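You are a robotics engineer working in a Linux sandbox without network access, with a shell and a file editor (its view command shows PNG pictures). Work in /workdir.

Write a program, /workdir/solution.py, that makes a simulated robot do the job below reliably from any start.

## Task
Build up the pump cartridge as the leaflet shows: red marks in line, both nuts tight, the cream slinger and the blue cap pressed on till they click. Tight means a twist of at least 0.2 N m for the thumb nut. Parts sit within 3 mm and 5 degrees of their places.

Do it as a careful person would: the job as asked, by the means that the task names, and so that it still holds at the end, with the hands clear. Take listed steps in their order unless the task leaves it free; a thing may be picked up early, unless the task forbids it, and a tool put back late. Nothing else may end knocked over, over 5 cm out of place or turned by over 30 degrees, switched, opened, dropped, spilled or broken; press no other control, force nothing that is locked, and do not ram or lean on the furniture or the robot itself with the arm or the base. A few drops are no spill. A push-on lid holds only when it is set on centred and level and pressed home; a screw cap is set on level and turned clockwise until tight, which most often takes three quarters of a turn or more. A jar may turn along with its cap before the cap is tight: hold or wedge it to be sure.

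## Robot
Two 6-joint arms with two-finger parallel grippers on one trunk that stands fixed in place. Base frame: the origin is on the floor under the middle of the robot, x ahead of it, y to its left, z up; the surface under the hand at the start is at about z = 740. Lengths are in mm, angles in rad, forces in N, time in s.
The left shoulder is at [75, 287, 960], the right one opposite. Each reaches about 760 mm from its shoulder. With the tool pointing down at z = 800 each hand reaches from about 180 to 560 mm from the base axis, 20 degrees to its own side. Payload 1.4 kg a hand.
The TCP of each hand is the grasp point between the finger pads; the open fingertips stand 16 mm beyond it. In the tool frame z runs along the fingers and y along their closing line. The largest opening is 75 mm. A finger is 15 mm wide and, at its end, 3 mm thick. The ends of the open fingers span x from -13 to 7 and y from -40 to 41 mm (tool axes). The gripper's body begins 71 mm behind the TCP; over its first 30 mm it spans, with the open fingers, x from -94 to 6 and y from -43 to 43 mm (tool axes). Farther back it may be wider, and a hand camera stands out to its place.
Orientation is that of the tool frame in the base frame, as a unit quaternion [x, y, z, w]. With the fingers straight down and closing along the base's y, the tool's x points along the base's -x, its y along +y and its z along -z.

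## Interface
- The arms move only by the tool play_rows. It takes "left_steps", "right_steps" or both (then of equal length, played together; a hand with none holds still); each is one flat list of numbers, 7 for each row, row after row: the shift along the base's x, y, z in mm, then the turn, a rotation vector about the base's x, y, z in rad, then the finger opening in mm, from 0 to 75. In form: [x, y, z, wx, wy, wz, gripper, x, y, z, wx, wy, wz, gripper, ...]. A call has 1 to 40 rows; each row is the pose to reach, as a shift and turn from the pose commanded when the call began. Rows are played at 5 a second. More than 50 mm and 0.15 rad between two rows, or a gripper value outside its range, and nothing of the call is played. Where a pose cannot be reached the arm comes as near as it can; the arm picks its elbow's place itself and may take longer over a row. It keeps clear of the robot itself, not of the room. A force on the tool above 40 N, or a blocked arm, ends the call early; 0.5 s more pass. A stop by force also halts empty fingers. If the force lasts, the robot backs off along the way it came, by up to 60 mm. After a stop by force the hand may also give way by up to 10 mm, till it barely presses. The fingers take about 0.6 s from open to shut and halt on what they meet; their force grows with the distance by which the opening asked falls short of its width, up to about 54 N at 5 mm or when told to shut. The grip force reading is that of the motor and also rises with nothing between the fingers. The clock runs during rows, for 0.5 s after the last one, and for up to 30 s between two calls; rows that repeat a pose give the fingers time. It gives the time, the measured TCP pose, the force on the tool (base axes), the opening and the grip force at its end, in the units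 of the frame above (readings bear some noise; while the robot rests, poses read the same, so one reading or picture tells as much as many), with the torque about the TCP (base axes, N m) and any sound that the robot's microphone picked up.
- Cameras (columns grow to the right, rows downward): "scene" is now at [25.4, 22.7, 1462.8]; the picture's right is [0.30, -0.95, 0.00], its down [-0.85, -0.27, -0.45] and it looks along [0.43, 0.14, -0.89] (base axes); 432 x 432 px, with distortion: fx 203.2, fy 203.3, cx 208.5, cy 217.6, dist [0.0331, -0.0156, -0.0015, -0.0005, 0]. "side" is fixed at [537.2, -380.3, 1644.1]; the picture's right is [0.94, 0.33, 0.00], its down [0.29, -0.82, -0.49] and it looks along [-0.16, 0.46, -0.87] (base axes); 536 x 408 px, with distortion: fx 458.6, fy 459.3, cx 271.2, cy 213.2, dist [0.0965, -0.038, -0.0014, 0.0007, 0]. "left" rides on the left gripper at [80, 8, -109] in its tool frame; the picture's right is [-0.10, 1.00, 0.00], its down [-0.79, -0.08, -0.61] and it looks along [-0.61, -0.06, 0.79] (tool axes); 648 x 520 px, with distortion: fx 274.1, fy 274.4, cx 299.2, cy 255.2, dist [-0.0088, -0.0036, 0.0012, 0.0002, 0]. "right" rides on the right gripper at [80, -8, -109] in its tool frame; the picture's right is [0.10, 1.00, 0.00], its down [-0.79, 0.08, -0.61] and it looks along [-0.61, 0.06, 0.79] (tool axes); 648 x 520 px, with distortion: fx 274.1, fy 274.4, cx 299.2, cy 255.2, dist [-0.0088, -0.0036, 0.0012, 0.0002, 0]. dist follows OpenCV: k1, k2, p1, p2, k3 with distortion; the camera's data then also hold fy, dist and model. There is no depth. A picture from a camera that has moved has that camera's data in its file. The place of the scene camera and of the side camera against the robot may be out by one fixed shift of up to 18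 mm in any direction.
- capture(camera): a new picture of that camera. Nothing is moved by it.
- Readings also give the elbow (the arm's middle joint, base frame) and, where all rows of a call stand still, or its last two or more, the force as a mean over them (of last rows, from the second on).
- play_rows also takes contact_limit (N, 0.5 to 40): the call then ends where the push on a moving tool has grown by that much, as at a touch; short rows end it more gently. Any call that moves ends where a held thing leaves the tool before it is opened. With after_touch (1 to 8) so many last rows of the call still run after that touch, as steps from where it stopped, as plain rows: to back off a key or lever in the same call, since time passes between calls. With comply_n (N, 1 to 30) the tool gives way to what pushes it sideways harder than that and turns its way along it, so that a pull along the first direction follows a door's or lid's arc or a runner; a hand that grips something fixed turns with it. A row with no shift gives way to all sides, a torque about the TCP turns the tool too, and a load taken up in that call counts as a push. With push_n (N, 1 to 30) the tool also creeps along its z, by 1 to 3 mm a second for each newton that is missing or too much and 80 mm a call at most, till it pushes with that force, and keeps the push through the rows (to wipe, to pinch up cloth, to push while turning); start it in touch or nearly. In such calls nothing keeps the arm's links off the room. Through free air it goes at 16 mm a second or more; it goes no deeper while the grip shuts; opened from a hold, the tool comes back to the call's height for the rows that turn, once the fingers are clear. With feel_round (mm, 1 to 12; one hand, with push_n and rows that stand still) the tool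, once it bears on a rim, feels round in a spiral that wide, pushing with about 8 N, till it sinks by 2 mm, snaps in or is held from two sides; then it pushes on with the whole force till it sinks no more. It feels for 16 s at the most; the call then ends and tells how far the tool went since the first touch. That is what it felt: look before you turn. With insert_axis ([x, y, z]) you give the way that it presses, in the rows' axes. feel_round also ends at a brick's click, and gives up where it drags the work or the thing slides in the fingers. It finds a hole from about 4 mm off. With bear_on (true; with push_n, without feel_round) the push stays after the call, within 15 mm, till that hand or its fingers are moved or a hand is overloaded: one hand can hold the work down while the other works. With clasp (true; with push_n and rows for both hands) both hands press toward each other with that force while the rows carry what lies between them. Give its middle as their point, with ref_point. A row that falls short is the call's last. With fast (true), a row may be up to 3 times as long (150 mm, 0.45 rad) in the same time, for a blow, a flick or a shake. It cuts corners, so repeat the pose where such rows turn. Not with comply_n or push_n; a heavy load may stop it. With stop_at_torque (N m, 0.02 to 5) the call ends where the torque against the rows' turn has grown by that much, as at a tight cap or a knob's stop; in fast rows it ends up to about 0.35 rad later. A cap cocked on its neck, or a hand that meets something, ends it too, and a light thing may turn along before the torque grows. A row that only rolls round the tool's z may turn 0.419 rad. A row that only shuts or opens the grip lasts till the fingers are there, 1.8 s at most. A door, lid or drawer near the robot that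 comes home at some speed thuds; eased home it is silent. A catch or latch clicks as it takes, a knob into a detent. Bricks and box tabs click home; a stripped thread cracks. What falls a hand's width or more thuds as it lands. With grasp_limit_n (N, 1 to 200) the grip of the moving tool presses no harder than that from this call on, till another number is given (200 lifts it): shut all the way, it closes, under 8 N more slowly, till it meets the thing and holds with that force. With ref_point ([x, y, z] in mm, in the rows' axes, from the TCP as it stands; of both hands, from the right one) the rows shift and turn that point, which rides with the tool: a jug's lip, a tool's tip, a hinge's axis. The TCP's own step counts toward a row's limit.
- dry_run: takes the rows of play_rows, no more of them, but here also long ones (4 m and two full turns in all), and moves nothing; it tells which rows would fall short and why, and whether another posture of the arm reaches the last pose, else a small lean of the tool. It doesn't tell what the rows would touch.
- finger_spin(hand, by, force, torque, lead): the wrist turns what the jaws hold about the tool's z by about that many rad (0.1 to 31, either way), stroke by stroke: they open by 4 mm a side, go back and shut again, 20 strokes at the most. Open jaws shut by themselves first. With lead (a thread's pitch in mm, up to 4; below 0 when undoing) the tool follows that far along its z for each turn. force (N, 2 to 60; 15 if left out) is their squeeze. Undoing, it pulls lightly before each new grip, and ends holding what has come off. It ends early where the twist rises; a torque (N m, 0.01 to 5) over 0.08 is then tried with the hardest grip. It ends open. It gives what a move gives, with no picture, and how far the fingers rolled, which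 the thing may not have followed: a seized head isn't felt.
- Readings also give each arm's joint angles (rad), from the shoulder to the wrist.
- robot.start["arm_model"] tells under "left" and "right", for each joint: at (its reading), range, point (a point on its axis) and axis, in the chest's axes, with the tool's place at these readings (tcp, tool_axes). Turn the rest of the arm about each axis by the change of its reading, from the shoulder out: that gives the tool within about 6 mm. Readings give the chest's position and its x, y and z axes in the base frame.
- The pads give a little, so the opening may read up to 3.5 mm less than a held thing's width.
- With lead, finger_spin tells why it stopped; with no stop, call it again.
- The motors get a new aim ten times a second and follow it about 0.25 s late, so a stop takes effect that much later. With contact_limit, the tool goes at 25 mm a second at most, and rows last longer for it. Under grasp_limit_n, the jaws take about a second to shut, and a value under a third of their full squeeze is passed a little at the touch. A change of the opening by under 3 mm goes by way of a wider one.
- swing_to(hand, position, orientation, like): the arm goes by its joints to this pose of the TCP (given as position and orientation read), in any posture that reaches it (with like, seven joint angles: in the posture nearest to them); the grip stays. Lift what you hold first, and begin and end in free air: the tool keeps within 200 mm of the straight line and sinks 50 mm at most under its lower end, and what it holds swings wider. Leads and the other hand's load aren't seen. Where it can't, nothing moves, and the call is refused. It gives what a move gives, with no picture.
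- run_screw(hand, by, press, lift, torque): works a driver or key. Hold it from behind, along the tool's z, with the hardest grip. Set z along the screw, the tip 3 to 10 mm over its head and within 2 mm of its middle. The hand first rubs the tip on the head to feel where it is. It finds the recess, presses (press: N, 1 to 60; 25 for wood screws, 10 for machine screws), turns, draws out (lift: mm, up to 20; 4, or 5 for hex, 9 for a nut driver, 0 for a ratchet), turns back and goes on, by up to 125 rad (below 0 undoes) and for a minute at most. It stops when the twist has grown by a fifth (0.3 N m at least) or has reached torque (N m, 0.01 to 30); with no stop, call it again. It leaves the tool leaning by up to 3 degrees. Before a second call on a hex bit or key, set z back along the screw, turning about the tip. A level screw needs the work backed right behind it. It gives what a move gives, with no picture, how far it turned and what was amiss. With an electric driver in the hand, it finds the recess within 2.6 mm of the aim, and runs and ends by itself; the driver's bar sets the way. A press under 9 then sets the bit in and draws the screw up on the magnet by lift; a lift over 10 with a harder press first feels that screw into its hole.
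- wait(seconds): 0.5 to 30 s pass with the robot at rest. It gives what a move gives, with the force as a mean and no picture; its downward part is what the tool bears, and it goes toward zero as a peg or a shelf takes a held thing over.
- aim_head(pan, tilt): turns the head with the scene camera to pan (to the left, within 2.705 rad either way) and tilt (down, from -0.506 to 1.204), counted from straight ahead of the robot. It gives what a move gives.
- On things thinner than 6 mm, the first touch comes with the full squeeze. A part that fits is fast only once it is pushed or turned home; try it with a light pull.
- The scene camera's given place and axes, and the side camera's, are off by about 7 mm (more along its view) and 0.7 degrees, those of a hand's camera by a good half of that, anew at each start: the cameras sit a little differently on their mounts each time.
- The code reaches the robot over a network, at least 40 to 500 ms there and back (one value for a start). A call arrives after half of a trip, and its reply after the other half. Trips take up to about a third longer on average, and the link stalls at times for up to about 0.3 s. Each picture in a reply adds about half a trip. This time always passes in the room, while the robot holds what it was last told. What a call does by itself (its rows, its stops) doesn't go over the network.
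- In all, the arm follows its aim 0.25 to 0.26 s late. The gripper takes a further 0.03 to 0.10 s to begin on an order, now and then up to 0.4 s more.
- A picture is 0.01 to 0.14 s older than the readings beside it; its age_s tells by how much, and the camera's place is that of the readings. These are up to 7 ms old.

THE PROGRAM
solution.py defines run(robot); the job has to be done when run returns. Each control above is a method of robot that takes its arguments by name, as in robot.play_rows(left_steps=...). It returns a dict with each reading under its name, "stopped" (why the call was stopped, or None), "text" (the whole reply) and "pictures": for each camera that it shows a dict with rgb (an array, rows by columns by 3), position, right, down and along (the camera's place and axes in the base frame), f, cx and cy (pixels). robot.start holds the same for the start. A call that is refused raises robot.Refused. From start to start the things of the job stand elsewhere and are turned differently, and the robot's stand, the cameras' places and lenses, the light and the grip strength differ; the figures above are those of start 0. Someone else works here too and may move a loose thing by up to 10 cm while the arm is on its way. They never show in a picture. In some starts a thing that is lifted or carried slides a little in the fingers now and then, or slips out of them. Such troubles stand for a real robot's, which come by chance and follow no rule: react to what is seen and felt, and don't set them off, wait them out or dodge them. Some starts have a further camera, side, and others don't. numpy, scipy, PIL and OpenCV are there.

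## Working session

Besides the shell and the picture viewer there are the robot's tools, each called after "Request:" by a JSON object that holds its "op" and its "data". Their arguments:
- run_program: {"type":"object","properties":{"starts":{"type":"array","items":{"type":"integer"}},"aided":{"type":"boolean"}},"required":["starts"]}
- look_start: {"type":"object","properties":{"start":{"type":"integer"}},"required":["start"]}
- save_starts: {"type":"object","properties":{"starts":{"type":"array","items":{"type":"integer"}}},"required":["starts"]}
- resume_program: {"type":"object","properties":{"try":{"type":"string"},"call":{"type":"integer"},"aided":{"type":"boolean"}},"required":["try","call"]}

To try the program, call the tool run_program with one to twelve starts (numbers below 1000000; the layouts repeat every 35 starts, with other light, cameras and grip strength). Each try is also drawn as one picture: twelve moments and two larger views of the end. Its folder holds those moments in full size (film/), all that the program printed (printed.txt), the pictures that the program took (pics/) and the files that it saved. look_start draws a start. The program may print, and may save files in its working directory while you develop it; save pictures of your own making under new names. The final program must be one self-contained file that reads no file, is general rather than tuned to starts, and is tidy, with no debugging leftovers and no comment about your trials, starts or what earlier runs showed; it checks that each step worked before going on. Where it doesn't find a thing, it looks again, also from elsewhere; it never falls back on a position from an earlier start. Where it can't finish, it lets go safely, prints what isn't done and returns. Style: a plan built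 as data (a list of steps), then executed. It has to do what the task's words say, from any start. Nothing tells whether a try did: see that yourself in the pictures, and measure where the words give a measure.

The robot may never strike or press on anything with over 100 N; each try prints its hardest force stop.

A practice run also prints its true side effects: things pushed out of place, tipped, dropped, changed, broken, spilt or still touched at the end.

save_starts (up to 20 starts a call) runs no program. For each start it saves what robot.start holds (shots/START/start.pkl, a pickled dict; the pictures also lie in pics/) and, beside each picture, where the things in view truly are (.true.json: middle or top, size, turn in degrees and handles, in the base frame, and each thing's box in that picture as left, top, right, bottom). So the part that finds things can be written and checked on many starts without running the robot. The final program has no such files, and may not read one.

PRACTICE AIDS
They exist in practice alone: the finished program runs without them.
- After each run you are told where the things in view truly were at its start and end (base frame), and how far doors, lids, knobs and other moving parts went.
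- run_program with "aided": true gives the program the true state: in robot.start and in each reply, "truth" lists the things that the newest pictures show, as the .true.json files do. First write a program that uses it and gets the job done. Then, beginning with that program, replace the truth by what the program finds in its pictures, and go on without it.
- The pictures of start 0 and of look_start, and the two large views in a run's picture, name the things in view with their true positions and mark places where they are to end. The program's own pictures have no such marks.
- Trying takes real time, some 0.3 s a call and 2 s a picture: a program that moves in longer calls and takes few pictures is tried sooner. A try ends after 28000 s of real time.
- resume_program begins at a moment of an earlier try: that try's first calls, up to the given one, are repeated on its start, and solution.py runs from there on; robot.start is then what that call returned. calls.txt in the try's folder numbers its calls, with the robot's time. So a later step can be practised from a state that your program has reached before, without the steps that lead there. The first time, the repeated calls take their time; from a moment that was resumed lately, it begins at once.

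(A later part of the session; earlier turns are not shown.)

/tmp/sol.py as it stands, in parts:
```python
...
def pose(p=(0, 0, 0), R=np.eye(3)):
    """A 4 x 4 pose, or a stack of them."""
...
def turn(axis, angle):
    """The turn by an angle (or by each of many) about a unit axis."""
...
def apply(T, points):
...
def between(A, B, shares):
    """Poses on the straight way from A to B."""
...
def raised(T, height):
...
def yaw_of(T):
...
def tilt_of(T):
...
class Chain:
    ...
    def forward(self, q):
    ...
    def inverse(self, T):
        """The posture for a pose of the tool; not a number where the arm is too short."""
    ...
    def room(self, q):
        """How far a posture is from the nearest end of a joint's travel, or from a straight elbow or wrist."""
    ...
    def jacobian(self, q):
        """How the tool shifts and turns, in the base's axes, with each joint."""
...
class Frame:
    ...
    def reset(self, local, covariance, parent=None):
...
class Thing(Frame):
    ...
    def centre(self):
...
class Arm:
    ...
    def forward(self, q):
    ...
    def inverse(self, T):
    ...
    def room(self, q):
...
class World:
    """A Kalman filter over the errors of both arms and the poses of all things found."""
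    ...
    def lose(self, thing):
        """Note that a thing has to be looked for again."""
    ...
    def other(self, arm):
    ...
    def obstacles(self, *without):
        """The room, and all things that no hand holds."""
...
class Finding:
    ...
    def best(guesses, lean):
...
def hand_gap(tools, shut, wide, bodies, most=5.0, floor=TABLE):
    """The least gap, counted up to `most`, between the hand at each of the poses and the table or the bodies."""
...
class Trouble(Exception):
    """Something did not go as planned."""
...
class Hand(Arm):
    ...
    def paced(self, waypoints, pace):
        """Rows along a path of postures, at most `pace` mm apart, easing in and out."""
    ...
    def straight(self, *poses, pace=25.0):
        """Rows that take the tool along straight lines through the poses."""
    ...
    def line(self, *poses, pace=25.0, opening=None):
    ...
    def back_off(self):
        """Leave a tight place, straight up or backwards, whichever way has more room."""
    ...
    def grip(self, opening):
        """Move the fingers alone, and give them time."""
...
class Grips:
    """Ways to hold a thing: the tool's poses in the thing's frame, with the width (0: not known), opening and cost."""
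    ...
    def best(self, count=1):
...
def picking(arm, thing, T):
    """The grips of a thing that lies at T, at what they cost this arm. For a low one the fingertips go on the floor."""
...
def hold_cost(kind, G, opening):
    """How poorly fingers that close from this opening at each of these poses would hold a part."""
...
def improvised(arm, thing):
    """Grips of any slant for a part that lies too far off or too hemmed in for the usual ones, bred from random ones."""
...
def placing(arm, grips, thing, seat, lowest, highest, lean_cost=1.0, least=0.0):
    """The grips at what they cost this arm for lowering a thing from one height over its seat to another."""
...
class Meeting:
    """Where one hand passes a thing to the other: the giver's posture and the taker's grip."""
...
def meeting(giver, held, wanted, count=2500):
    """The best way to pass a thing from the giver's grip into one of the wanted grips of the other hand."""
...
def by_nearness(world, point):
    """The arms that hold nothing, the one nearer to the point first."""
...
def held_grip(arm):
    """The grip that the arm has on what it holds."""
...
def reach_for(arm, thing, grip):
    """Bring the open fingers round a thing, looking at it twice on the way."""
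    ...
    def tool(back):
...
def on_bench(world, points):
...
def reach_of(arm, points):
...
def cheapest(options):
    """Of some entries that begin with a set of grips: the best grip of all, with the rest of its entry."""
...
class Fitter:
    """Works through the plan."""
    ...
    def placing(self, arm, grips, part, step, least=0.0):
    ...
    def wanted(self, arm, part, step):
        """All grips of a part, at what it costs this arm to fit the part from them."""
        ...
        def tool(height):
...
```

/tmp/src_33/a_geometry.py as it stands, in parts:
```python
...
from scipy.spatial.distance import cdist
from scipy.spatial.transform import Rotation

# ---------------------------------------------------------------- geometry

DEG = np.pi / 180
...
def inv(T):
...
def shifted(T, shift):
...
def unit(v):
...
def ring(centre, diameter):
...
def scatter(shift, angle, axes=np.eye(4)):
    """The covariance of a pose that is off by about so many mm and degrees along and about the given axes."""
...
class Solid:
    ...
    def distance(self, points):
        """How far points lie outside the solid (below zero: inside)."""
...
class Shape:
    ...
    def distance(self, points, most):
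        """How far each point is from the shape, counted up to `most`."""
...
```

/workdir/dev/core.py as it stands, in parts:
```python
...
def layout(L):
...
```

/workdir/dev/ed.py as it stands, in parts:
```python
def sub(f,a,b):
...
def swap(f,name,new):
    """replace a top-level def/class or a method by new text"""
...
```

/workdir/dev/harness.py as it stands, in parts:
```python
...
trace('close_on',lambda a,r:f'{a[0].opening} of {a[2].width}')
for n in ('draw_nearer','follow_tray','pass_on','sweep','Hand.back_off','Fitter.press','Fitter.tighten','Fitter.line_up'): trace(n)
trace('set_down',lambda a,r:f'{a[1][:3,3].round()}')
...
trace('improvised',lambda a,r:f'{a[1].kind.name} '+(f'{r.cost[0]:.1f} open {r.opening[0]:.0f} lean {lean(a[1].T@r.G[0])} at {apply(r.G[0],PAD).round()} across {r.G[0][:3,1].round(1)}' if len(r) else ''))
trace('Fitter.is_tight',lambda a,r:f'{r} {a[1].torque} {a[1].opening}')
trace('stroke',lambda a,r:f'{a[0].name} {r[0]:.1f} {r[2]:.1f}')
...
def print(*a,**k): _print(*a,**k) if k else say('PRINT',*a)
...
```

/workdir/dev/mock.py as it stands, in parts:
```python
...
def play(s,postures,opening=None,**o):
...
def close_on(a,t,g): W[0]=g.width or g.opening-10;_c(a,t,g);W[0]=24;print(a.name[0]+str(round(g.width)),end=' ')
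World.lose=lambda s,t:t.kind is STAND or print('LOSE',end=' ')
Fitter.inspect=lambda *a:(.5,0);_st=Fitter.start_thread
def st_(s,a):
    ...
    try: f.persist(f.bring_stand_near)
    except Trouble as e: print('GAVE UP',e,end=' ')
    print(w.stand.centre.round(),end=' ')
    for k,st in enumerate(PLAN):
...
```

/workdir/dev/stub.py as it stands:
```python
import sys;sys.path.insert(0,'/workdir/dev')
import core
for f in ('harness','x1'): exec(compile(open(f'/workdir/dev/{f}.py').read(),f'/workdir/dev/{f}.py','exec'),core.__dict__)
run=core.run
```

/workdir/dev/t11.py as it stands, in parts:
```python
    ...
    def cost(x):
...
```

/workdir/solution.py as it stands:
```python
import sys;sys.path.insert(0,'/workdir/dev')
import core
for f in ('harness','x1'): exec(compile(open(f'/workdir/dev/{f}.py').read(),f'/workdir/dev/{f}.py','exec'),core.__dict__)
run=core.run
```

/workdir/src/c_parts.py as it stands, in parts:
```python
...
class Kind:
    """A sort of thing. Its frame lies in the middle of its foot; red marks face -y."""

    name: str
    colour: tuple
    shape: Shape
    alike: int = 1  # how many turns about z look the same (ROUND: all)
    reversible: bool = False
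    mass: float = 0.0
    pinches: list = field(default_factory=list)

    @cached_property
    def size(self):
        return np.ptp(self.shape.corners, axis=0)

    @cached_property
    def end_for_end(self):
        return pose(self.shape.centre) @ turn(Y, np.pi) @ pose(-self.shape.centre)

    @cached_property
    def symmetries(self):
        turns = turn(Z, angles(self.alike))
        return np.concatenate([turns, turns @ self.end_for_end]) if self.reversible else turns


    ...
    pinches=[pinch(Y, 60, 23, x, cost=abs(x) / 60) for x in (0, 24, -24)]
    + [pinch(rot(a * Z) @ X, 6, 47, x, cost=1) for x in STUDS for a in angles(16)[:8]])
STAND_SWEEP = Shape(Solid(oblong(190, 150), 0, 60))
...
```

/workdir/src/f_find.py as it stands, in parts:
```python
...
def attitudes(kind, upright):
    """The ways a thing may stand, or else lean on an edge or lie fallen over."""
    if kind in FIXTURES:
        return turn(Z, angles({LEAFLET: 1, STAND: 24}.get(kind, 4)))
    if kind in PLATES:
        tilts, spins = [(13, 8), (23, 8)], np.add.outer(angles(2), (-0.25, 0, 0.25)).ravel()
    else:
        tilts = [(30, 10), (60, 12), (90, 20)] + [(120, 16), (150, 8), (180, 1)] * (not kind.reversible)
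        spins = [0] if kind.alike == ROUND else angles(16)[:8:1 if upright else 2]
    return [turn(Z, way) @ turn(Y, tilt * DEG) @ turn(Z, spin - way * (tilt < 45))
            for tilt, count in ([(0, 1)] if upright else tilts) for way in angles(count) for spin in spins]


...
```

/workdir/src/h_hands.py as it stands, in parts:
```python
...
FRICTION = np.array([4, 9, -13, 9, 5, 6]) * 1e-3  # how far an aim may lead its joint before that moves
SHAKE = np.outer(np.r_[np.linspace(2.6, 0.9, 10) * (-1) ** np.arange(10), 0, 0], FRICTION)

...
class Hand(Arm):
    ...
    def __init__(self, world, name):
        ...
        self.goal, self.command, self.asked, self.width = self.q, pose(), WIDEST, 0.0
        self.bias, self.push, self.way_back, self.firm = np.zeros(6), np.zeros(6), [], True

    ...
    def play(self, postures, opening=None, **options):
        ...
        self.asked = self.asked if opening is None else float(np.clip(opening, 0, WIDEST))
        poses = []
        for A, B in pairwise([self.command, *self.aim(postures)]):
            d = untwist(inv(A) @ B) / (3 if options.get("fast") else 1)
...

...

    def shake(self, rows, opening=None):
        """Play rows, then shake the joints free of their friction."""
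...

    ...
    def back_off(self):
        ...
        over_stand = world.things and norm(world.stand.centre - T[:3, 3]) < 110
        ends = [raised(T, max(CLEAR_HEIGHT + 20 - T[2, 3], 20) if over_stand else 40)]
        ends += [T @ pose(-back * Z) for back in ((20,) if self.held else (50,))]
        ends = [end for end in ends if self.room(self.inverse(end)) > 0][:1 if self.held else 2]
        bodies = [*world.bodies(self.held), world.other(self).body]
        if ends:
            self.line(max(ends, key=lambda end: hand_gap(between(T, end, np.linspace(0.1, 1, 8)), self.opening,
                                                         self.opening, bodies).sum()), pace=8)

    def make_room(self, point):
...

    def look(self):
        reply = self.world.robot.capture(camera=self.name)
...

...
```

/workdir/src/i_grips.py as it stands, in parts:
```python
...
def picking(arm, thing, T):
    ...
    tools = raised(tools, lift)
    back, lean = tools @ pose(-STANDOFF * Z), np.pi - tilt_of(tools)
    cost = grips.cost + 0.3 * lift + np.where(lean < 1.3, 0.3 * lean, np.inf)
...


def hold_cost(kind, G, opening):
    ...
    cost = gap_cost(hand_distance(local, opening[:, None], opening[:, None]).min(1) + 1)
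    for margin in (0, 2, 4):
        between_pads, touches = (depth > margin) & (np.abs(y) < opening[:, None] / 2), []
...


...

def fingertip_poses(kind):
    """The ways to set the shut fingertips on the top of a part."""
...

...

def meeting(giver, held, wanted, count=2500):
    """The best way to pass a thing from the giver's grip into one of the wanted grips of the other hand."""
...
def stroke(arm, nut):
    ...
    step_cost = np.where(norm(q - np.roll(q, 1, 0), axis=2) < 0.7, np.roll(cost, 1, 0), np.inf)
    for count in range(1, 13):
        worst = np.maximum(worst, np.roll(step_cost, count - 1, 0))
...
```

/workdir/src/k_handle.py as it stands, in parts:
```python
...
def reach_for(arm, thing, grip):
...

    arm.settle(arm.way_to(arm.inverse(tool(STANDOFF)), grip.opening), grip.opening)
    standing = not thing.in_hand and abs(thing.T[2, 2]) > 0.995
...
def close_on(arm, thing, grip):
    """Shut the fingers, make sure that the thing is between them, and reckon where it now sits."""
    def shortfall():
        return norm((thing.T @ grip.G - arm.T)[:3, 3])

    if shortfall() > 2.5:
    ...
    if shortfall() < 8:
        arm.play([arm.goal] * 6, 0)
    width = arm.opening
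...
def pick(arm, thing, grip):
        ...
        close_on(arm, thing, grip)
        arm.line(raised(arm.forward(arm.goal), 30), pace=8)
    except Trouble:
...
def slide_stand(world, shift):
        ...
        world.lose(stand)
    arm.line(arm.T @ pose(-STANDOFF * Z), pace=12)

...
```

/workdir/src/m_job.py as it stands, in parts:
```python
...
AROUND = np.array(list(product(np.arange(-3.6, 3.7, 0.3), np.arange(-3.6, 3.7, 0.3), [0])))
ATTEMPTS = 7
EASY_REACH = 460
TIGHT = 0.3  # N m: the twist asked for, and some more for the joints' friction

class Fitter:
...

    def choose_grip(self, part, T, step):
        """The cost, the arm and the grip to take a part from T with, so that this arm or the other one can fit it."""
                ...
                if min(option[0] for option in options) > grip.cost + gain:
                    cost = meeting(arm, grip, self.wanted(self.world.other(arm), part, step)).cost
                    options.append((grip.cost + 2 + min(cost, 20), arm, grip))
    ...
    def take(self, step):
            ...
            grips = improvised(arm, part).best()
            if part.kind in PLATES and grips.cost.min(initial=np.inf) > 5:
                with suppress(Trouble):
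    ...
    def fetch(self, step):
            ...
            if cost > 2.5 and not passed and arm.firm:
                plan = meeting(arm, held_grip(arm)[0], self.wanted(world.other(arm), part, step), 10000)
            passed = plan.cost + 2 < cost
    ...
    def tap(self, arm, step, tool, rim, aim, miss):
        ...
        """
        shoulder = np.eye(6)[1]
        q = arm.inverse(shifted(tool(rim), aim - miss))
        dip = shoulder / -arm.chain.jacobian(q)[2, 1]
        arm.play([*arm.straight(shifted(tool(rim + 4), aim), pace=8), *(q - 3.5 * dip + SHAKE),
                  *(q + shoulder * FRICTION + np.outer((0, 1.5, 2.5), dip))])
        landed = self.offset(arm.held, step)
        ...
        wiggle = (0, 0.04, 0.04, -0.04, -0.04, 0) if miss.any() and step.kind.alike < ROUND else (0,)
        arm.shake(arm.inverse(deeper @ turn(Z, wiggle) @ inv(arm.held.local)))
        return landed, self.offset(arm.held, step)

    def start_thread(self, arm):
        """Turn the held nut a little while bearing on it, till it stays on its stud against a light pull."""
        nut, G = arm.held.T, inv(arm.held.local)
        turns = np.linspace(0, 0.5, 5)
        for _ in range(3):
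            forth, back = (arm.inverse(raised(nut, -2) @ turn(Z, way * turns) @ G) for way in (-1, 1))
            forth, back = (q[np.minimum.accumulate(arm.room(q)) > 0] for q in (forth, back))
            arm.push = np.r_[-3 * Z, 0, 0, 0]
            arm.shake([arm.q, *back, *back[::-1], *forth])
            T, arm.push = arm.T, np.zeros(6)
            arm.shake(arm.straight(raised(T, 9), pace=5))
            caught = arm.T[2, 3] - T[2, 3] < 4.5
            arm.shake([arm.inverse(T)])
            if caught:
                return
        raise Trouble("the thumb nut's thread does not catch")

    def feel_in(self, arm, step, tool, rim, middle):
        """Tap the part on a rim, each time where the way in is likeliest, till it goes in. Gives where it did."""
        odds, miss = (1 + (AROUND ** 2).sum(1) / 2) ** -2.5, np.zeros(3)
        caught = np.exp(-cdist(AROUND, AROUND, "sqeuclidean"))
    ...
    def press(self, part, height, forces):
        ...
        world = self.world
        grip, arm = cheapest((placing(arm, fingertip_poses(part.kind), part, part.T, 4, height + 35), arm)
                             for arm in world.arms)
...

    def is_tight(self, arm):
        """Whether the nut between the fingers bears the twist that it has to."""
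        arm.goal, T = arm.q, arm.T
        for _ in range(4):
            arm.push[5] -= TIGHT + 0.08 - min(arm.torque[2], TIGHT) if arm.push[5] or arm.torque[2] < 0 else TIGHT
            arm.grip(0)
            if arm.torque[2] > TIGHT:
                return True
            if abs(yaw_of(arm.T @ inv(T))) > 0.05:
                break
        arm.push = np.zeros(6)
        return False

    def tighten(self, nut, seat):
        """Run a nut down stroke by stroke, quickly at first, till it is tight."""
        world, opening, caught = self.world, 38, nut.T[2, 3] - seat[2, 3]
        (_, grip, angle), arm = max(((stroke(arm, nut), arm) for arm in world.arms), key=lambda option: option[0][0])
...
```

```bash
cd /workdir/dev; cat > /tmp/p1.py <<'E'
import sys;sys.path.insert(0,'/workdir/dev')
from ed import *
swap('m','Fitter.is_tight','''
    def is_tight(self, arm):
        """Whether the nut between the fingers bears the twist that it has to."""
        arm.goal, T, felt = arm.q, arm.T, min(arm.torque[2], 0)
        for _ in range(3):
            arm.push[5] -= 2 * TIGHT - felt
            arm.grip(0)
            felt = arm.torque[2]
            if felt > TIGHT:
                arm.push /= 2
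                return True
            if felt < TIGHT / 2 or abs(yaw_of(arm.T @ inv(T))) > 0.12:
                break
        arm.push = np.zeros(6)
        return False
''')
sub('m','TIGHT = 0.3 ','TIGHT = 0.33 ')
sub('i','for count in range(1, 13):','for count in range(1, ROUND // 2):')
sub('f','''    """The ways a thing may stand, or else lean on an edge or lie fallen over."""''','''    """The ways a thing may stand (some on their heads too), or else lean on an edge or lie fallen over."""''')
sub('f','''    return [turn(Z, way) @ turn(Y, tilt * DEG) @ turn(Z, spin - way * (tilt < 45))
            for tilt, count in ([(0, 1)] if upright else tilts) for way in angles(count) for spin in spins]''',
'''    if upright:
        tilts = [(0, 1)] + [(180, 1)] * (kind in (NUT, BUSH, CAP, VALVE))
    return [turn(Z, way) @ turn(Y, tilt * DEG) @ turn(Z, spin - way * (tilt < 45))
            for tilt, count in tilts for way in angles(count) for spin in spins]''')
sub('c','''    pinches: list = field(default_factory=list)
''','''    pinches: list = field(default_factory=list)
    standoff: float = 45.0  # from how far back the open fingers come straight at it
''')
sub('c','''for x in STUDS for a in angles(16)[:8]])''','''for x in STUDS for a in angles(16)[:8]], standoff=90)''')
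sub('i','back, lean = tools @ pose(-STANDOFF * Z)','back, lean = tools @ pose(-thing.kind.standoff * Z)')
sub('k','arm.inverse(tool(STANDOFF))','arm.inverse(tool(thing.kind.standoff))')
sub('k','''    arm.line(arm.T @ pose(-STANDOFF * Z), pace=12)''','''    arm.line(arm.T @ pose(-STAND.standoff * Z), pace=12)''')
sub('h','''SHAKE = np''','''SHOULDER = np.eye(6)[1]
SHAKE = np''')
sub('h','''    def shake(self, rows''','''    def lift(self, height):
        """Go straight up or, where the arm is too short for that, by the shoulder alone."""
        try:
            rows = self.straight(raised(self.forward(self.goal), height), pace=8)
        except Trouble:
            rows = self.paced([self.goal, self.goal + SHOULDER * height / self.chain.jacobian(self.goal)[2, 1]], 8)
        self.play(rows)

    def shake(self, rows''')
sub('h','''        ends = [raised(T, max(CLEAR_HEIGHT + 20 - T[2, 3], 20) if over_stand else 40)]
        ends += [T @ pose(-back * Z) for back in ((20,) if self.held else (50,))]
        ends = [end for end in ends if self.room(self.inverse(end)) > 0][:1 if self.held else 2]
        bodies = [*world.bodies(self.held), world.other(self).body]
        if ends:
            self.line(max(ends, key=lambda end: hand_gap(between(T, end, np.linspace(0.1, 1, 8)), self.opening,
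                                                         self.opening, bodies).sum()), pace=8)
''','''        height = max(CLEAR_HEIGHT + 20 - T[2, 3], 20) if over_stand else 40
        ends = raised(T, height), T @ pose(-(20 if self.held else 50) * Z)
        ways = [between(T, end, np.linspace(0, 1, 7)) for end in ends]
        ways = [way for way in ways if self.room(self.inverse(way)).min() > -0.02][:1 if self.held else 2]
        bodies = [*world.bodies(self.held), world.other(self).body]
        if ways:
            self.line(max(ways, key=lambda way: hand_gap(way, self.opening, self.opening, bodies).sum())[-1], pace=8)
        else:
            self.lift(height)
''')
sub('k','''        arm.line(raised(arm.forward(arm.goal), 30), pace=8)''','''        arm.lift(30)''')
sub('m','''        shoulder = np.eye(6)[1]
''','')
sub('m','dip = shoulder /','dip = SHOULDER /')
sub('m','q + shoulder * FRICTION','q + SHOULDER * FRICTION')
sub('i','for margin in (0, 2, 4):','for margin in (0, 3, 6):')
sub('h','''        self.bias, self.push, self.way_back, self.firm = np.zeros(6), np.zeros(6), [], True''',
'''        self.bias, self.push, self.way_back, self.firm, self.gentle = np.zeros(6), np.zeros(6), [], True, False''')
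sub('h','''        poses = []
        for A, B''','''        if self.gentle and self.asked > 0:
            self.gentle, options["grasp_limit_n"] = False, NO_GRASP_LIMIT
        poses = []
        for A, B''')
sub('h','''SHOULDER = np''','''NO_GRASP_LIMIT = 200
SHOULDER = np''')
sub('h','''    def look(self):''','''    def shut(self, force=None):
        """Shut the fingers. With a force, they press no harder than that till they are opened again."""
        self.gentle = force is not None
        self.play([self.goal] * (20 if force else 6), 0, **({"grasp_limit_n": force} if force else {}))

    def look(self):''')
sub('k','''    """Shut the fingers, make sure that the thing is between them, and reckon where it now sits."""''',
'''    """Shut the fingers, make sure that the thing is between them, and reckon where it now sits.

    A light part would shoot out of a makeshift grip at the full squeeze.
    """''')
sub('k','''        arm.play([arm.goal] * 6, 0)''','''        arm.shut(None if grip.width or thing.kind.mass > 0.1 else 6 + 150 * thing.kind.mass)''')
sub('m','''    def choose_grip(self''','''    def handover(self, arm, grip, part, step, tries):
        """How the other hand can take a part out of this grip to fit it. A short vane has no room for two hands."""
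        if part.kind is SHORT_VANE:
            return Meeting(np.inf)
        return meeting(arm, grip, self.wanted(self.world.other(arm), part, step), tries)

    def choose_grip(self''')
sub('m','cost = meeting(arm, grip, self.wanted(self.world.other(arm), part, step)).cost','cost = self.handover(arm, grip, part, step, 2500).cost')
sub('m','plan = meeting(arm, held_grip(arm)[0], self.wanted(world.other(arm), part, step), 10000)','plan = self.handover(arm, held_grip(arm)[0], part, step, 10000)')
sub('i','def meeting(giver, held, wanted, count=2500):','def meeting(giver, held, wanted, count):')
sub('m','''        arm.shake(arm.inverse(deeper @ turn(Z, wiggle) @ inv(arm.held.local)))
''','''        arm.push = np.r_[-1.5 * miss.any() * Z, 0, 0, 0]
        arm.shake(arm.inverse(deeper @ turn(Z, wiggle) @ inv(arm.held.local)))
        arm.push = np.zeros(6)
''')
sub('m','ATTEMPTS = 7','ATTEMPTS = 10')
E
python /tmp/p1.py && (timeout 560 python mock.py 1 6 9 14 15 16 > /tmp/m1.txt & timeout 560 python mock.py 17 20 21 23 28 31 34 > /tmp/m2.txt; wait; cat /tmp/m1.txt /tmp/m2.txt)
```

```text
## 1 1 [566. 100. 795.] l4 set_down slide_stand l6 slide_stand l60 [428.  74. 795.] |1 l6 |2 l6 |3 l32 |4 l14 |5 l4 |6 l4 |7 l60 |8 l60 |9 l12 |10 l4 |11 l4 |12 l60 set_down l60 far |13 r18 far |14 r18 |15 r24 |16 r24 |17 r24 |18 r24 |19 l14 |20 r14 [ 412. 1445.] 94

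## 6 6 [496. 224. 795.] [496. 224. 795.] |1 l6 |2 l6 |3 l60 |4 l14 |5 l4 |6 l4 |7 l60 |8 l32 |9 l12 |10 l4 |11 r4 set_down l4 |12 l60 set_down l60 |13 l18 |14 l18 |15 l24 |16 l24 |17 r24 |18 l24 |19 r14 |20 improvised r0 set_down LOSE l14 [ 408. 1432.] 75

## 9 9 [524.  35. 795.] slide_stand l6 slide_stand l6 [404.  50. 795.] |1 l6 |2 r6 |3 l32 |4 l14 |5 r4 |6 r4 |7 l60 |8 l60 |9 l12 |10 l4 |11 r4 |12 improvised l0 set_down LOSE l60 |13 r18 |14 r18 |15 l24 |16 l24 |17 r24 |18 r24 |19 l14 |20 r14 set_down l14 [ 412. 1416.] 104

## 14 14 [616.  75. 795.] l24 set_down slide_stand l6 slide_stand l6 slide_stand l6 [406.  72. 795.] |1 r6 |2 r6 |3 l60 |4 l14 |5 r4 |6 l4 |7 l60 |8 l60 |9 l12 |10 l4 |11 r13 set_down l4 |12 l60 |13 r18 |14 r18 |15 r24 |16 r24 |17 l24 |18 r24 |19 r14 set_down l14 |20 l14 [ 432. 1495.] 99

## 15 15 [611. 284. 795.] l60 set_down l60 set_down slide_stand l6 slide_stand l6 [472. 265. 795.] |1 l6 |2 l6 |3 l60 |4 l14 |5 l4 |6 l4 |7 improvised l0 set_down LOSE l60 |8 l32 |9 l12 |10 l4 |11 l4 |12 l60 |13 l18 |14 l18 |15 l24 |16 improvised l0 set_down LOSE l24 |17 l24 |18 far r24 set_down l24 |19 l14 |20 l14 [ 442. 1568.] 97

## 16 16 [520. 303. 795.] slide_stand l60 [520. 283. 795.] |1 l6 |2 l6 |3 l60 far |4 l14 |5 l4 |6 l4 |7 l60 far |8 improvised l0 set_down LOSE l60 |9 l12 |10 l4 |11 r13 set_down l4 |12 l60 |13 l18 |14 l18 |15 l24 |16 l24 |17 l24 |18 l24 |19 l14 |20 l14 [ 400. 1423.] 86

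## 17 17 [471. 264. 795.] [471. 264. 795.] |1 l6 |2 l6 |3 l60 |4 l8 |5 l4 |6 l4 |7 l60 |8 l32 |9 l12 far |10 l4 |11 r4 set_down l4 |12 l60 |13 l18 |14 l18 |15 l24 |16 l24 |17 l24 |18 l24 |19 l14 |20 l14 [ 382. 1338.] 70

## 20 20 [404. 194. 795.] [404. 194. 795.] |1 l6 |2 l6 |3 l60 |4 l14 |5 l4 |6 l4 |7 l60 |8 l60 |9 l12 |10 r4 |12 l60 |13 l18 |14 l18 |15 l24 |16 r24 |17 l24 |18 r24 |19 l14 |20 l14 [ 359. 1264.] 61

## 21 21 [517. 111. 795.] l24 set_down slide_stand l6 slide_stand l6 [392.  52. 795.] |1 l6 |2 r6 |3 l32 |4 l14 |5 r4 |6 r4 |7 l60 |8 l60 |9 l12 |10 r4 |11 l4 |12 l60 pass_on r60 |13 r18 |14 r18 |15 l24 |16 l24 |17 r24 |18 r24 |19 r14 |20 l14 [ 408. 1421.] 89

## 23 23 [424.  97. 795.] [424.  97. 795.] |1 r6 |2 r6 |3 l60 |4 l14 |5 l4 |6 l4 |7 improvised l0 set_down LOSE l60 |8 l60 |9 improvised l0 set_down LOSE l12 |10 r4 |11 r4 set_down l4 |12 l60 pass_on r60 |13 r18 |14 r18 |15 r24 |16 r24 GAVE UP the right arm cannot go straight there |17 l24 |18 improvised LOSE Traceback (most recent call last):
  File "/workdir/dev/mock.py", line 4, in <module>
    exec('''
    ~~~~^^^^
    class R:
    ^^^^^^^^
    ...<56 lines>...
        f.persist(f.leave);print(np.round(CNT),round(time.time()-t0),flush=True)
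        ^^^^^^^^^^^^^^^^^^^^^^^^^^^^^^^^^^^^^^^^^^^^^^^^^^^^^^^^^^^^^^^^^^^^^^^^
    ''',core.__dict__)
    ^^^^^^^^^^^^^^^^^^
  File "<string>", line 54, in <module>
  File "/workdir/src/m_job.py", line 482, in persist
    return action(*arguments, attempt)
  File "/workdir/src/m_job.py", line 440, in carry_out
    self.place(step)
    ~~~~~~~~~~^^^^^^
  File "/workdir/src/m_job.py", line 299, in place
    arm, grip = self.fetch(step)
                ~~~~~~~~~~^^^^^^
  File "/workdir/src/m_job.py", line 158, in fetch
    self.take(step)
    ~~~~~~~~~^^^^^^
  File "/workdir/src/m_job.py", line 138, in take
    grip = grips[0]
           ~~~~~^^^
  File "/workdir/src/i_grips.py", line 20, in __getitem__
    return Grips(self.G[k], self.width[k], self.opening[k], self.cost[k])
                 ~~~~~~^^^
IndexError: index 0 is out of bounds for axis 0 with size 0
```

```bash
cd /workdir/dev; cat > t64.py <<'E'
from core import *
import core
for L in map(int,sys.argv[1:]):
    w=layout(L)
    for t in w.things:
        r=min(reach_of(a,t.centre) for a in w.arms)
        if r>680 and t.kind not in FIXTURES:
            a=by_nearness(w,t.centre)[0];g=picking(a,t,t.T).best()
            s=f'{L} {t.kind.name} {r:.0f} std '+(f'{g.cost[0]:.1f} lean {180-tilt_of(t.T@g.G[0])/DEG:.0f}' if len(g) else '-')
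            for k in range(2):
                g=improvised(a,t)
                s+=f' | {g.cost[0]:.1f} open {g.opening[0]:.0f} lean {180-tilt_of(t.T@g.G[0])/DEG:.0f} at {(apply(t.T@g.G[0],PAD)-t.centre).round()} hold {hold_cost(t.kind,g.G[:1],g.opening[:1])[0]:.1f}' if len(g) else ' | none'
            print(s,[ (o.kind.name,round(norm(o.centre-t.centre))) for o in w.things if o is not t and norm(o.centre-t.centre)<100],flush=True)
E
python t64.py 3 6 14 23 > /tmp/a & python t64.py 4 15 31 > /tmp/b; wait; cat /tmp/a /tmp/b
```

```text
3 short vane 689 std 1.2 lean 49 | 2.8 open 36 lean 48 at [2. 1. 1.] hold 1.6 | 2.5 open 42 lean 48 at [-1.  8.  1.] hold 1.2 []
6 red valve 715 std - | 2.2 open 36 lean 56 at [ 1. -1.  4.] hold 0.7 | 1.4 open 27 lean 55 at [ 2. -1.  4.] hold 0.5 [('blue cap', 83)]
14 thumb nut 682 std 0.3 lean 48 | 0.2 open 53 lean 48 at [ 2. -7.  1.] hold 0.2 | 0.2 open 50 lean 48 at [ 2. -8.  1.] hold 0.2 [('blue cap', 61), ('short vane', 46)]
14 blue cap 689 std 0.3 lean 51 | 0.1 open 42 lean 51 at [ 3. -7.  6.] hold 0.1 | 0.1 open 36 lean 51 at [2. 1. 5.] hold 0.1 [('thumb nut', 61)]
14 short vane 689 std 1.5 lean 50 | 2.9 open 33 lean 48 at [ 2. -0.  3.] hold 2.0 | 2.6 open 32 lean 48 at [1. 2. 1.] hold 1.6 [('thumb nut', 46)]
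23 short rotor 721 std - | 0.7 open 66 lean 58 at [-10.  17.  17.] hold 0.2 | 0.7 open 66 lean 58 at [-11.  18.  18.] hold 0.3 [('middle plate', 78)]
23 thumb nut 687 std 0.5 lean 48 | 0.6 open 46 lean 48 at [ 1. -6.  2.] hold 0.2 | 0.6 open 39 lean 48 at [ 0. -0.  2.] hold 0.2 [('blue cap', 52)]
23 slinger 698 std - | inf open 30 lean 51 at [ -9. -17.  27.] hold 9.0 | inf open 39 lean 54 at [  8. -11.  19.] hold 9.0 []
4 middle plate 723 std - | 4.0 open 36 lean 50 at [-40.  12.  11.] hold 4.0 | 3.8 open 46 lean 53 at [-38.  13.  15.] hold 3.7 []
15 tall rotor 686 std 0.3 lean 50 | 0.0 open 72 lean 56 at [ 6. 11. -7.] hold 0.0 | 0.0 open 75 lean 56 at [ 6.  6. -6.] hold 0.0 []
15 thumb nut 703 std - | 1.3 open 48 lean 54 at [6. 4. 3.] hold 0.4 | 1.3 open 50 lean 54 at [6. 5. 3.] hold 0.3 [('slinger', 68)]
15 slinger 695 std 3.0 lean 50 | 5.7 open 41 lean 49 at [-2.  1.  4.] hold 4.4 | 5.7 open 48 lean 48 at [ 1. -9.  3.] hold 3.9 [('thumb nut', 68)]
31 middle plate 687 std - | 7.2 open 37 lean 47 at [-44.   5.  10.] hold 7.1 | 7.1 open 43 lean 45 at [-36.   5.  12.] hold 7.1 []
31 blue cap 703 std 1.0 lean 53 | 1.3 open 44 lean 52 at [ 5. -8.  7.] hold 0.3 | 1.4 open 39 lean 52 at [1. 1. 8.] hold 0.5 []
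```

```bash
cd /workdir/dev; cat sm.py; cat lg; python sm.py '030*163' | cut -c1-1500; grep -n -i "slinger" ../runs/030_start163/log.txt | grep -v "   see" | cut -c1-200 | head -30
```

```text
import sys,glob,re,itertools
for pat in sys.argv[1:]:
  for d in sorted(glob.glob(f'/workdir/runs/{pat}')):
    out=[];last=''
    for l in open(d+'/log.txt'):
        n=l[:4].strip();t=l[5:].strip()
        if 'checkpoint' in t:
            m=re.search(r'checkpoint (\w+)',t);last=m[1]
            if last=='survey': out.append((n,'sv'))
            continue
        if 'torque grew' in t and '!!' in t: t='TQ'
        elif '!!' in t and 'left the tool' in t: t='SLIP'+('+thud' if 'thud' in t else '')
        elif 'left the tool' in t and 'PRINT' in t: continue
        elif '!!' in t: t='!'+re.sub(r"play_rows|None|heard: |[\[\]']|the commanded pose is now the measured one",'',t[2:]).strip()[:90]
        elif 'GAVE' in t or 'PRINT' in t: t=f'[{last}+]'+t.replace('PRINT trying again:','').replace('PRINT','').replace('the ','').replace('Trouble','')[:70]
        elif 'end real' in t: pass
        elif re.match(r'\w+(\.\w+)*(Error|Stopped|Trouble|TimeUp)',l): n='';t=l.strip()[:100]
        else: continue
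        out.append((n,t))
    print('##',d.split('/')[-1],end=': ')
    for t,g in itertools.groupby(out,key=lambda o:o[1]):
        g=list(g);print(g[0][0],t+(f' x{len(g)}' if len(g)>1 else ''),end='; ')
    print()
#!/bin/bash
# lg run from to [pattern]
awk -v a=$2 -v b=$3 '$1+0>=a && $1+0<=b' /workdir/runs/$1/log.txt | grep -E "${4:-.}" | grep -v "settle" | sed -e 's/  */ /g' -e 's/\[ /[/g' -e 's/ \]/]/g' -e 's/\[0\.[0-9]s\]//' -e 's/Fitter\.//' -e 's/\. / /g' -e 's/\.\]/]/g' -e 's/-0\b\([^.]\)/0\1/g' | cut -c1-${W:-150}
## 030_start163: 81 sv; 361 [10+] fingers shut to 8.0 mm and missed short vane; 373 [10+] fingers shut to 8.5 mm and missed short vane; 535 TQ x8; 643 SLIP; 645 [15+] thumb nut does not come tight; 650 TQ; 699 [17+] fingers shut to 0.0 mm and missed slinger; 708 [17+] no hand can get at it x2; 722 [17+]GAVE UP slinger ('no hand can get at it'); 746 !snap; 786 [19+] red valve does not go in x2; 877 end real 3486s cpu 227s; 
34:  51 identify [700. -25. 749.] slinger 0.63 tilt 0 proof 44 [0.1s]
790: 691 Fitter.choose_grip slinger at [695. -24. 740.] cost 6.03 left w=24.0 lean=54 [3.6s]
798: 699 close_on TROUBLE the fingers shut to 0.0 mm and missed the slinger
799: 699 PRINT trying again: the fingers shut to 0.0 mm and missed the slinger
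802: 702 find_nested slinger 0 [0.0s]
807: 708 identify [712.5 -27.5 749. ] slinger 0.62 tilt 0 proof 73 [0.0s]
808: 708 seek slinger [(array([712., -30., 746.]), 0)] true [([715.0, -31.0, 746.0], -88.0, 0)] [0.9s]
810: 708 Fitter.choose_grip slinger at [712. -30. 740.] cost inf  [0.1s]
811: 708 improvised slinger inf open 23 lean 49 at [ -6. -46.  27.] across [-0.6 -0.3 -0.7] [2.5s]
815: 709 find_nested slinger 0 [0.0s]
820: 715 identify [710.  -27.5 749. ] slinger 0.65 tilt 0 proof 73 [0.0s]
821: 715 seek slinger [(array([711., -30., 746.]), 0)] true [([715.0, -31.0, 746.0], -88.0, 0)] [0.8s]
823: 715 Fitter.choose_grip slinger at [711. -30. 740.] cost inf  [0.1s]
824: 715 improvised slinger inf open 36 lean 40 at [-17. -21.  39.] across [-0.6 -0.5 -0.6] [2.4s]
828: 716 find_nested slinger 0 [0.0s]
833: 722 identify [712.5 -30.  749. ] slinger 0.61 tilt 0 proof 57 [0.0s]
834: 722 seek slinger [(array([712., -30., 746.]), 0)] true [([715.0, -31.0, 746.0], -88.0, 0)] [0.8s]
836: 722 Fitter.choose_grip slinger at [712. -30. 740.] cost inf  [0.1s]
837: 722 improvised slinger inf open 33 lean 62 at [  9. -38.  32.] across [-0.4 -0.3 -0.9] [2.5s]
838: 722 GAVE UP slinger Trouble('no hand can get at it')
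841: 723 find_nested slinger 0 [0.0s]
846: 729 identify [712.5 -30.  749. ] slinger 0.69 tilt 0 proof 94 [0.0s]
847: 729 seek slinger [(array([712., -31., 746.]), 0)] true [([715.0, -31.0, 746.0], -88.0, 0)] [0.8s]
848: 729 ==== checkpoint 18 slinger real 2879s cpu 203s
```

```bash
cd /workdir/dev; cat > /tmp/p2.py <<'E'
import sys;sys.path.insert(0,'/workdir/dev')
from ed import *
swap('i','fingertip_poses','''
def fingertip_poses(thing, aside=0.0):
    """The ways to set the shut fingertips on top of a thing. With the hand rolled on its side they reach farthest."""
    leans, rolls = np.arange(0, 70, 7.5) * DEG, angles(8)
    turns = turn(Z, angles(24))[:, None, None] @ turn(Y, -leans)[:, None] @ DOWN @ turn(Z, rolls)
    turns = turns.reshape(-1, 4, 4)
    corners = apply(turns, TIP_CORNERS[:, :3])
    lowest = softmax(-corners[..., 2:], axis=1)
    top = np.r_[thing.centre[:2], apply(thing.T, thing.shape.corners)[:, 2].max()]
    tools = pose(top + aside - (lowest * corners).sum(1)) @ turns
    return Grips(inv(thing.T) @ tools, *np.zeros((2, len(turns))), 3 * np.abs(turns[:, 2, 1]))
''')
sub('/workdir/src/a_geometry.py','from scipy.spatial.transform import Rotation\n','from scipy.spatial.transform import Rotation\nfrom scipy.special import softmax\n')
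sub('m','fingertip_poses(part.kind)','fingertip_poses(part)')
swap('k','draw_nearer','''
def draw_nearer(arm, part):
    """Draw a part that no grip would hold to a free place nearer by: a plate by its bore, any other by its top."""
    world, ways, is_plate = arm.world, [], part.kind in PLATES
    grips = fingertip_poses(part, 0 if is_plate else 4 * unit((part.centre - arm.chain.points[0]) * (1, 1, 0)))
    grips = placing(arm, grips, part, part.T, -5, 30).best(200)
    for shift in (130 if is_plate else 70) * turn(Z, angles(48))[:, :3, 0]:
        points = apply(shifted(part.T, np.outer(np.linspace(0, 1, 6), shift) + Z), part.shape.cloud)
        gaps = np.min([shape.distance(apply(inv(T), points), 25).min(1) for shape, T in world.obstacles(part)], 0)
        if gaps.min() > min(gaps[0], 4) - 0.5 and on_bench(world, ring(part.centre + shift, 140)):
            ways.append((placing(arm, grips, part, shifted(part.T, shift), -5, 30), shift))
            ways[-1][0].cost += reach_of(arm, part.centre + shift) / 10 - gaps[-1] / 10
    grip, shift = cheapest(ways)
    reach_for(arm, part, grip)
    T = raised(arm.forward(arm.goal), -7)
    part.reset(shifted(part.T, shift), scatter(3, 3))
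    world.lose(part)
    arm.push = np.r_[(0 if is_plate else -2) * Z, 0, 0, 0]
    arm.shake(arm.straight(T, pace=5))
    arm.line(shifted(T, shift), pace=8)
    arm.back_off()
''')
sub('m','if part.kind in PLATES and grips.cost.min(initial=np.inf) > 5:','if grips.cost.min(initial=np.inf) > 5:')
E
python /tmp/p2.py; cat > t65.py <<'E'
from core import *
w=layout(23);t,=w.all(SLINGER);a=w.right if reach_of(w.right,t.centre)<reach_of(w.left,t.centre) else w.left
o=unit((t.centre-a.chain.points[0])*(1,1,0));T0=t.T
for d in range(0,70,10):
    t.local=shifted(T0,d*o);t0=time.time();g=placing(a,fingertip_poses(t,4*o),t,t.T,-5,30).best(200)
    print(round(reach_of(a,t.centre)),len(g),len(g) and (g.cost[0].round(1),round(180-tilt_of(t.T@g.G[0])/DEG),a.inverse(t.T@g.G[0])),round(time.time()-t0,2))
E
python t65.py
```

```text
698 18 (np.float64(3.4), 53, array([0.43, 1.37, 0.73, 0.16, 1.91, 1.07])) 0.06
708 16 (np.float64(3.6), 53, array([0.38, 1.45, 0.57, 0.19, 1.66, 0.86])) 0.05
718 6 (np.float64(4.1), 53, array([0.36, 1.42, 0.76, 0.04, 1.65, 1.64])) 0.05
728 5 (np.float64(4.4), 53, array([0.43, 1.5 , 0.57, 0.19, 1.91, 1.85])) 0.05
738 0 0 0.04
748 0 0 0.03
758 0 0 0.04
```

```bash
cd /workdir/dev; python - <<'E'
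from ed import *
sub('i','np.arange(0, 70, 7.5) * DEG, angles(8)','np.arange(0, 70, 3) * DEG, angles(16)')
E
python t65.py; timeout 300 python mock.py 31 4 2>&1 | cut -c1-700
```

```text
698 77 (np.float64(3.3), 51, array([0.38, 1.39, 0.68, 0.17, 1.66, 0.86])) 0.28
708 56 (np.float64(3.6), 54, array([0.44, 1.43, 0.62, 0.18, 1.92, 1.06])) 0.23
718 30 (np.float64(4.0), 48, array([ 0.39,  1.48,  0.56,  0.29,  1.28, -1.84])) 0.22
728 14 (np.float64(4.5), 51, array([ 0.39,  1.53,  0.49,  0.25,  1.26, -1.82])) 0.19
738 0 0 0.16
748 0 0 0.16
758 0 0 0.15

## 31 31 [606. 229. 795.] l60 set_down slide_stand l6 slide_stand l6 [466. 229. 795.] |1 l6 |2 l6 |3 l60 |4 l14 |5 l4 |6 l4 |7 improvised draw_nearer LOSE l0 set_down LOSE l60 |8 l32 |9 l12 |10 l4 |11 l4 |12 l60 |13 l18 |14 l18 |15 l24 |16 l24 far |17 r24 |18 r24 |19 r14 |20 l14 [ 419. 1472.] 94

## 4 4 [603. 111. 795.] l14 set_down l4 set_down slide_stand r60 [343. 121. 795.] |1 r6 |2 r6 |3 l60 |4 l42 pass_on r8 |5 l4 |6 r4 |7 improvised l0 set_down LOSE l60 |8 l32 |9 l12 |10 l4 |11 r4 |12 l60 |13 r18 |14 r18 |15 r24 |16 r24 |17 l24 |18 r24 |19 l14 |20 r14 [ 429. 1487.] 97
```

```bash
cd /workdir/dev; python - <<'E'
from ed import *
sub('mock.py',"""            print('GAVE UP',e,end=' ')
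            if st""","""            import traceback;print('GAVE UP',e,[(x.name,x.lineno) for x in traceback.extract_tb(e.__traceback__)][2:],end=' ')
            if st""")
sub('mock.py',"World.lose=lambda s,t:t.kind is STAND or print('LOSE',end=' ')","""_lose=World.lose;GONE=[]
def lose(s,t):
    if t.kind is not STAND: print('LOSE',end=' ');s.things.remove(t);GONE.append(t)
World.lose=lose
def seek_lost(s):
    while GONE: s.world.things.append(GONE.pop())
Fitter.seek_lost=seek_lost
_p=Fitter.persist
def persist(s,*a):
    try: return _p(s,*a)
    except Trouble as e:
        if 'cannot be gripped' not in str(e): raise
        return _p(s,*a)
Fitter.persist=persist""")
E
timeout 500 python mock.py 23 23 2>&1 | cut -c1-900 > /tmp/a & timeout 500 python mock.py 28 34 23 2>&1 | cut -c1-900 > /tmp/b; wait; cat /tmp/a /tmp/b
```

```text
## 23 23 [424.  97. 795.] [424.  97. 795.] |1 r6 |2 r6 |3 l60 |4 l14 |5 l4 |6 l4 |7 improvised l0 set_down LOSE l60 |8 l60 |9 improvised l0 set_down LOSE l12 |10 r4 |11 r4 set_down l4 |12 l60 pass_on r60 |13 r18 |14 r18 |15 r24 |16 r24 GAVE UP the right arm cannot go straight there [('persist', 482), ('carry_out', 440), ('place', 304), ('st_', 35), ('start_thread', 236), ('straight', 99)] |17 l24 |18 improvised draw_nearer LOSE r24 |19 r14 set_down l14 |20 r14 [ 409. 1416.] 113

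## 23 23 [424.  97. 795.] [424.  97. 795.] |1 r6 |2 r6 |3 l60 |4 l14 |5 l4 |6 l4 |7 improvised l0 set_down LOSE improvised l0 set_down LOSE improvised l0 set_down LOSE improvised l0 set_down LOSE l60 |8 l60 |9 improvised l0 set_down LOSE l12 |10 r4 |11 r4 set_down l4 |12 l60 pass_on r60 |13 r18 |14 r18 |15 r24 |16 r24 |17 l24 |18 improvised draw_nearer LOSE r24 |19 r14 set_down l14 |20 r14 [ 466. 1593.] 131

## 28 28 [360. 192. 795.] [360. 192. 795.] |1 l6 |2 l6 |3 l60 |4 l8 |5 l4 |6 l4 |7 improvised l0 set_down LOSE l60 |8 l60 |9 l12 |10 r4 |11 l4 |12 l60 |13 l18 |14 l18 |15 l24 |16 l24 |17 l24 |18 l24 |19 r14 |20 l14 [ 385. 1345.] 83

## 34 34 [524.  68. 795.] l14 set_down slide_stand l60 [434.  88. 795.] |1 l6 |2 l6 |3 l60 |4 l14 |5 l4 |6 l4 |7 improvised l0 set_down LOSE l60 |8 l60 set_down l60 |9 l12 |10 r4 set_down l4 |11 r4 set_down l4 |12 l60 |13 r18 |14 r18 |15 l24 |16 r24 |17 r24 |18 r24 |19 l14 |20 l14 [ 437. 1507.] 107

## 23 23 [424.  97. 795.] [424.  97. 795.] |1 r6 |2 r6 |3 l60 |4 l14 |5 l4 |6 l4 |7 improvised l0 set_down LOSE l60 |8 l60 |9 improvised l0 set_down LOSE l12 |10 r4 |11 r4 set_down l4 |12 l60 pass_on r60 |13 r18 |14 r18 |15 r24 |16 r24 GAVE UP the right arm cannot go straight there [('persist', 482), ('carry_out', 440), ('place', 304), ('st_', 35), ('start_thread', 236), ('straight', 99)] |17 l24 |18 improvised draw_nearer LOSE r24 |19 r14 set_down l14 |20 r14 [ 410. 1422.] 118
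```

```bash
cd /workdir/dev; python - <<'E'
from ed import *
swap('m','Fitter.start_thread','''
    def start_thread(self, arm):
        """Turn the held nut a little while bearing on it, till it stays on its stud against a light pull."""
        def arc(angle):
            tools = arm.held.T @ turn(Z, np.linspace(0, angle, 5)) @ inv(arm.held.local)
            low, high = (arm.inverse(raised(tools, height)) for height in (-2, 9))
            return low[np.minimum.accumulate(np.minimum(arm.room(low), arm.room(high))) > 0]

        forth, back = arc(-0.5), arc(0.5)
        for _ in range(3):
            arm.push = np.r_[-3 * Z, 0, 0, 0]
            arm.shake([arm.q, *back, *back[::-1], *forth])
            T, arm.push = arm.T, np.zeros(6)
            arm.shake(arm.straight(raised(T, 9), pace=5))
            caught = arm.T[2, 3] - T[2, 3] < 4.5
            arm.shake([arm.inverse(T)])
            if caught:
                return
        raise Trouble("the thumb nut's thread does not catch")
''')
E
timeout 500 python mock.py 23 2>&1 | cut -c1-900; rm -rf /tmp/src_34; cp -r ../src /tmp/src_34; diff stub.py ../solution.py; ls ../STOP; df -h /workdir | tail -1
```

```text
## 23 23 [424.  97. 795.] [424.  97. 795.] |1 r6 |2 r6 |3 l60 |4 l14 |5 l4 |6 l4 |7 improvised l0 set_down LOSE l60 |8 l60 |9 improvised l0 set_down LOSE l12 |10 r4 |11 r4 set_down l4 |12 l60 pass_on r60 |13 r18 |14 r18 |15 r24 |16 r24 |17 l24 |18 improvised draw_nearer LOSE r24 |19 r14 set_down l14 |20 r14 [ 432. 1495.] 115
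/dev/vda        252G  8.2G   74G  10% /
ls: cannot access '../STOP': No such file or directory
```

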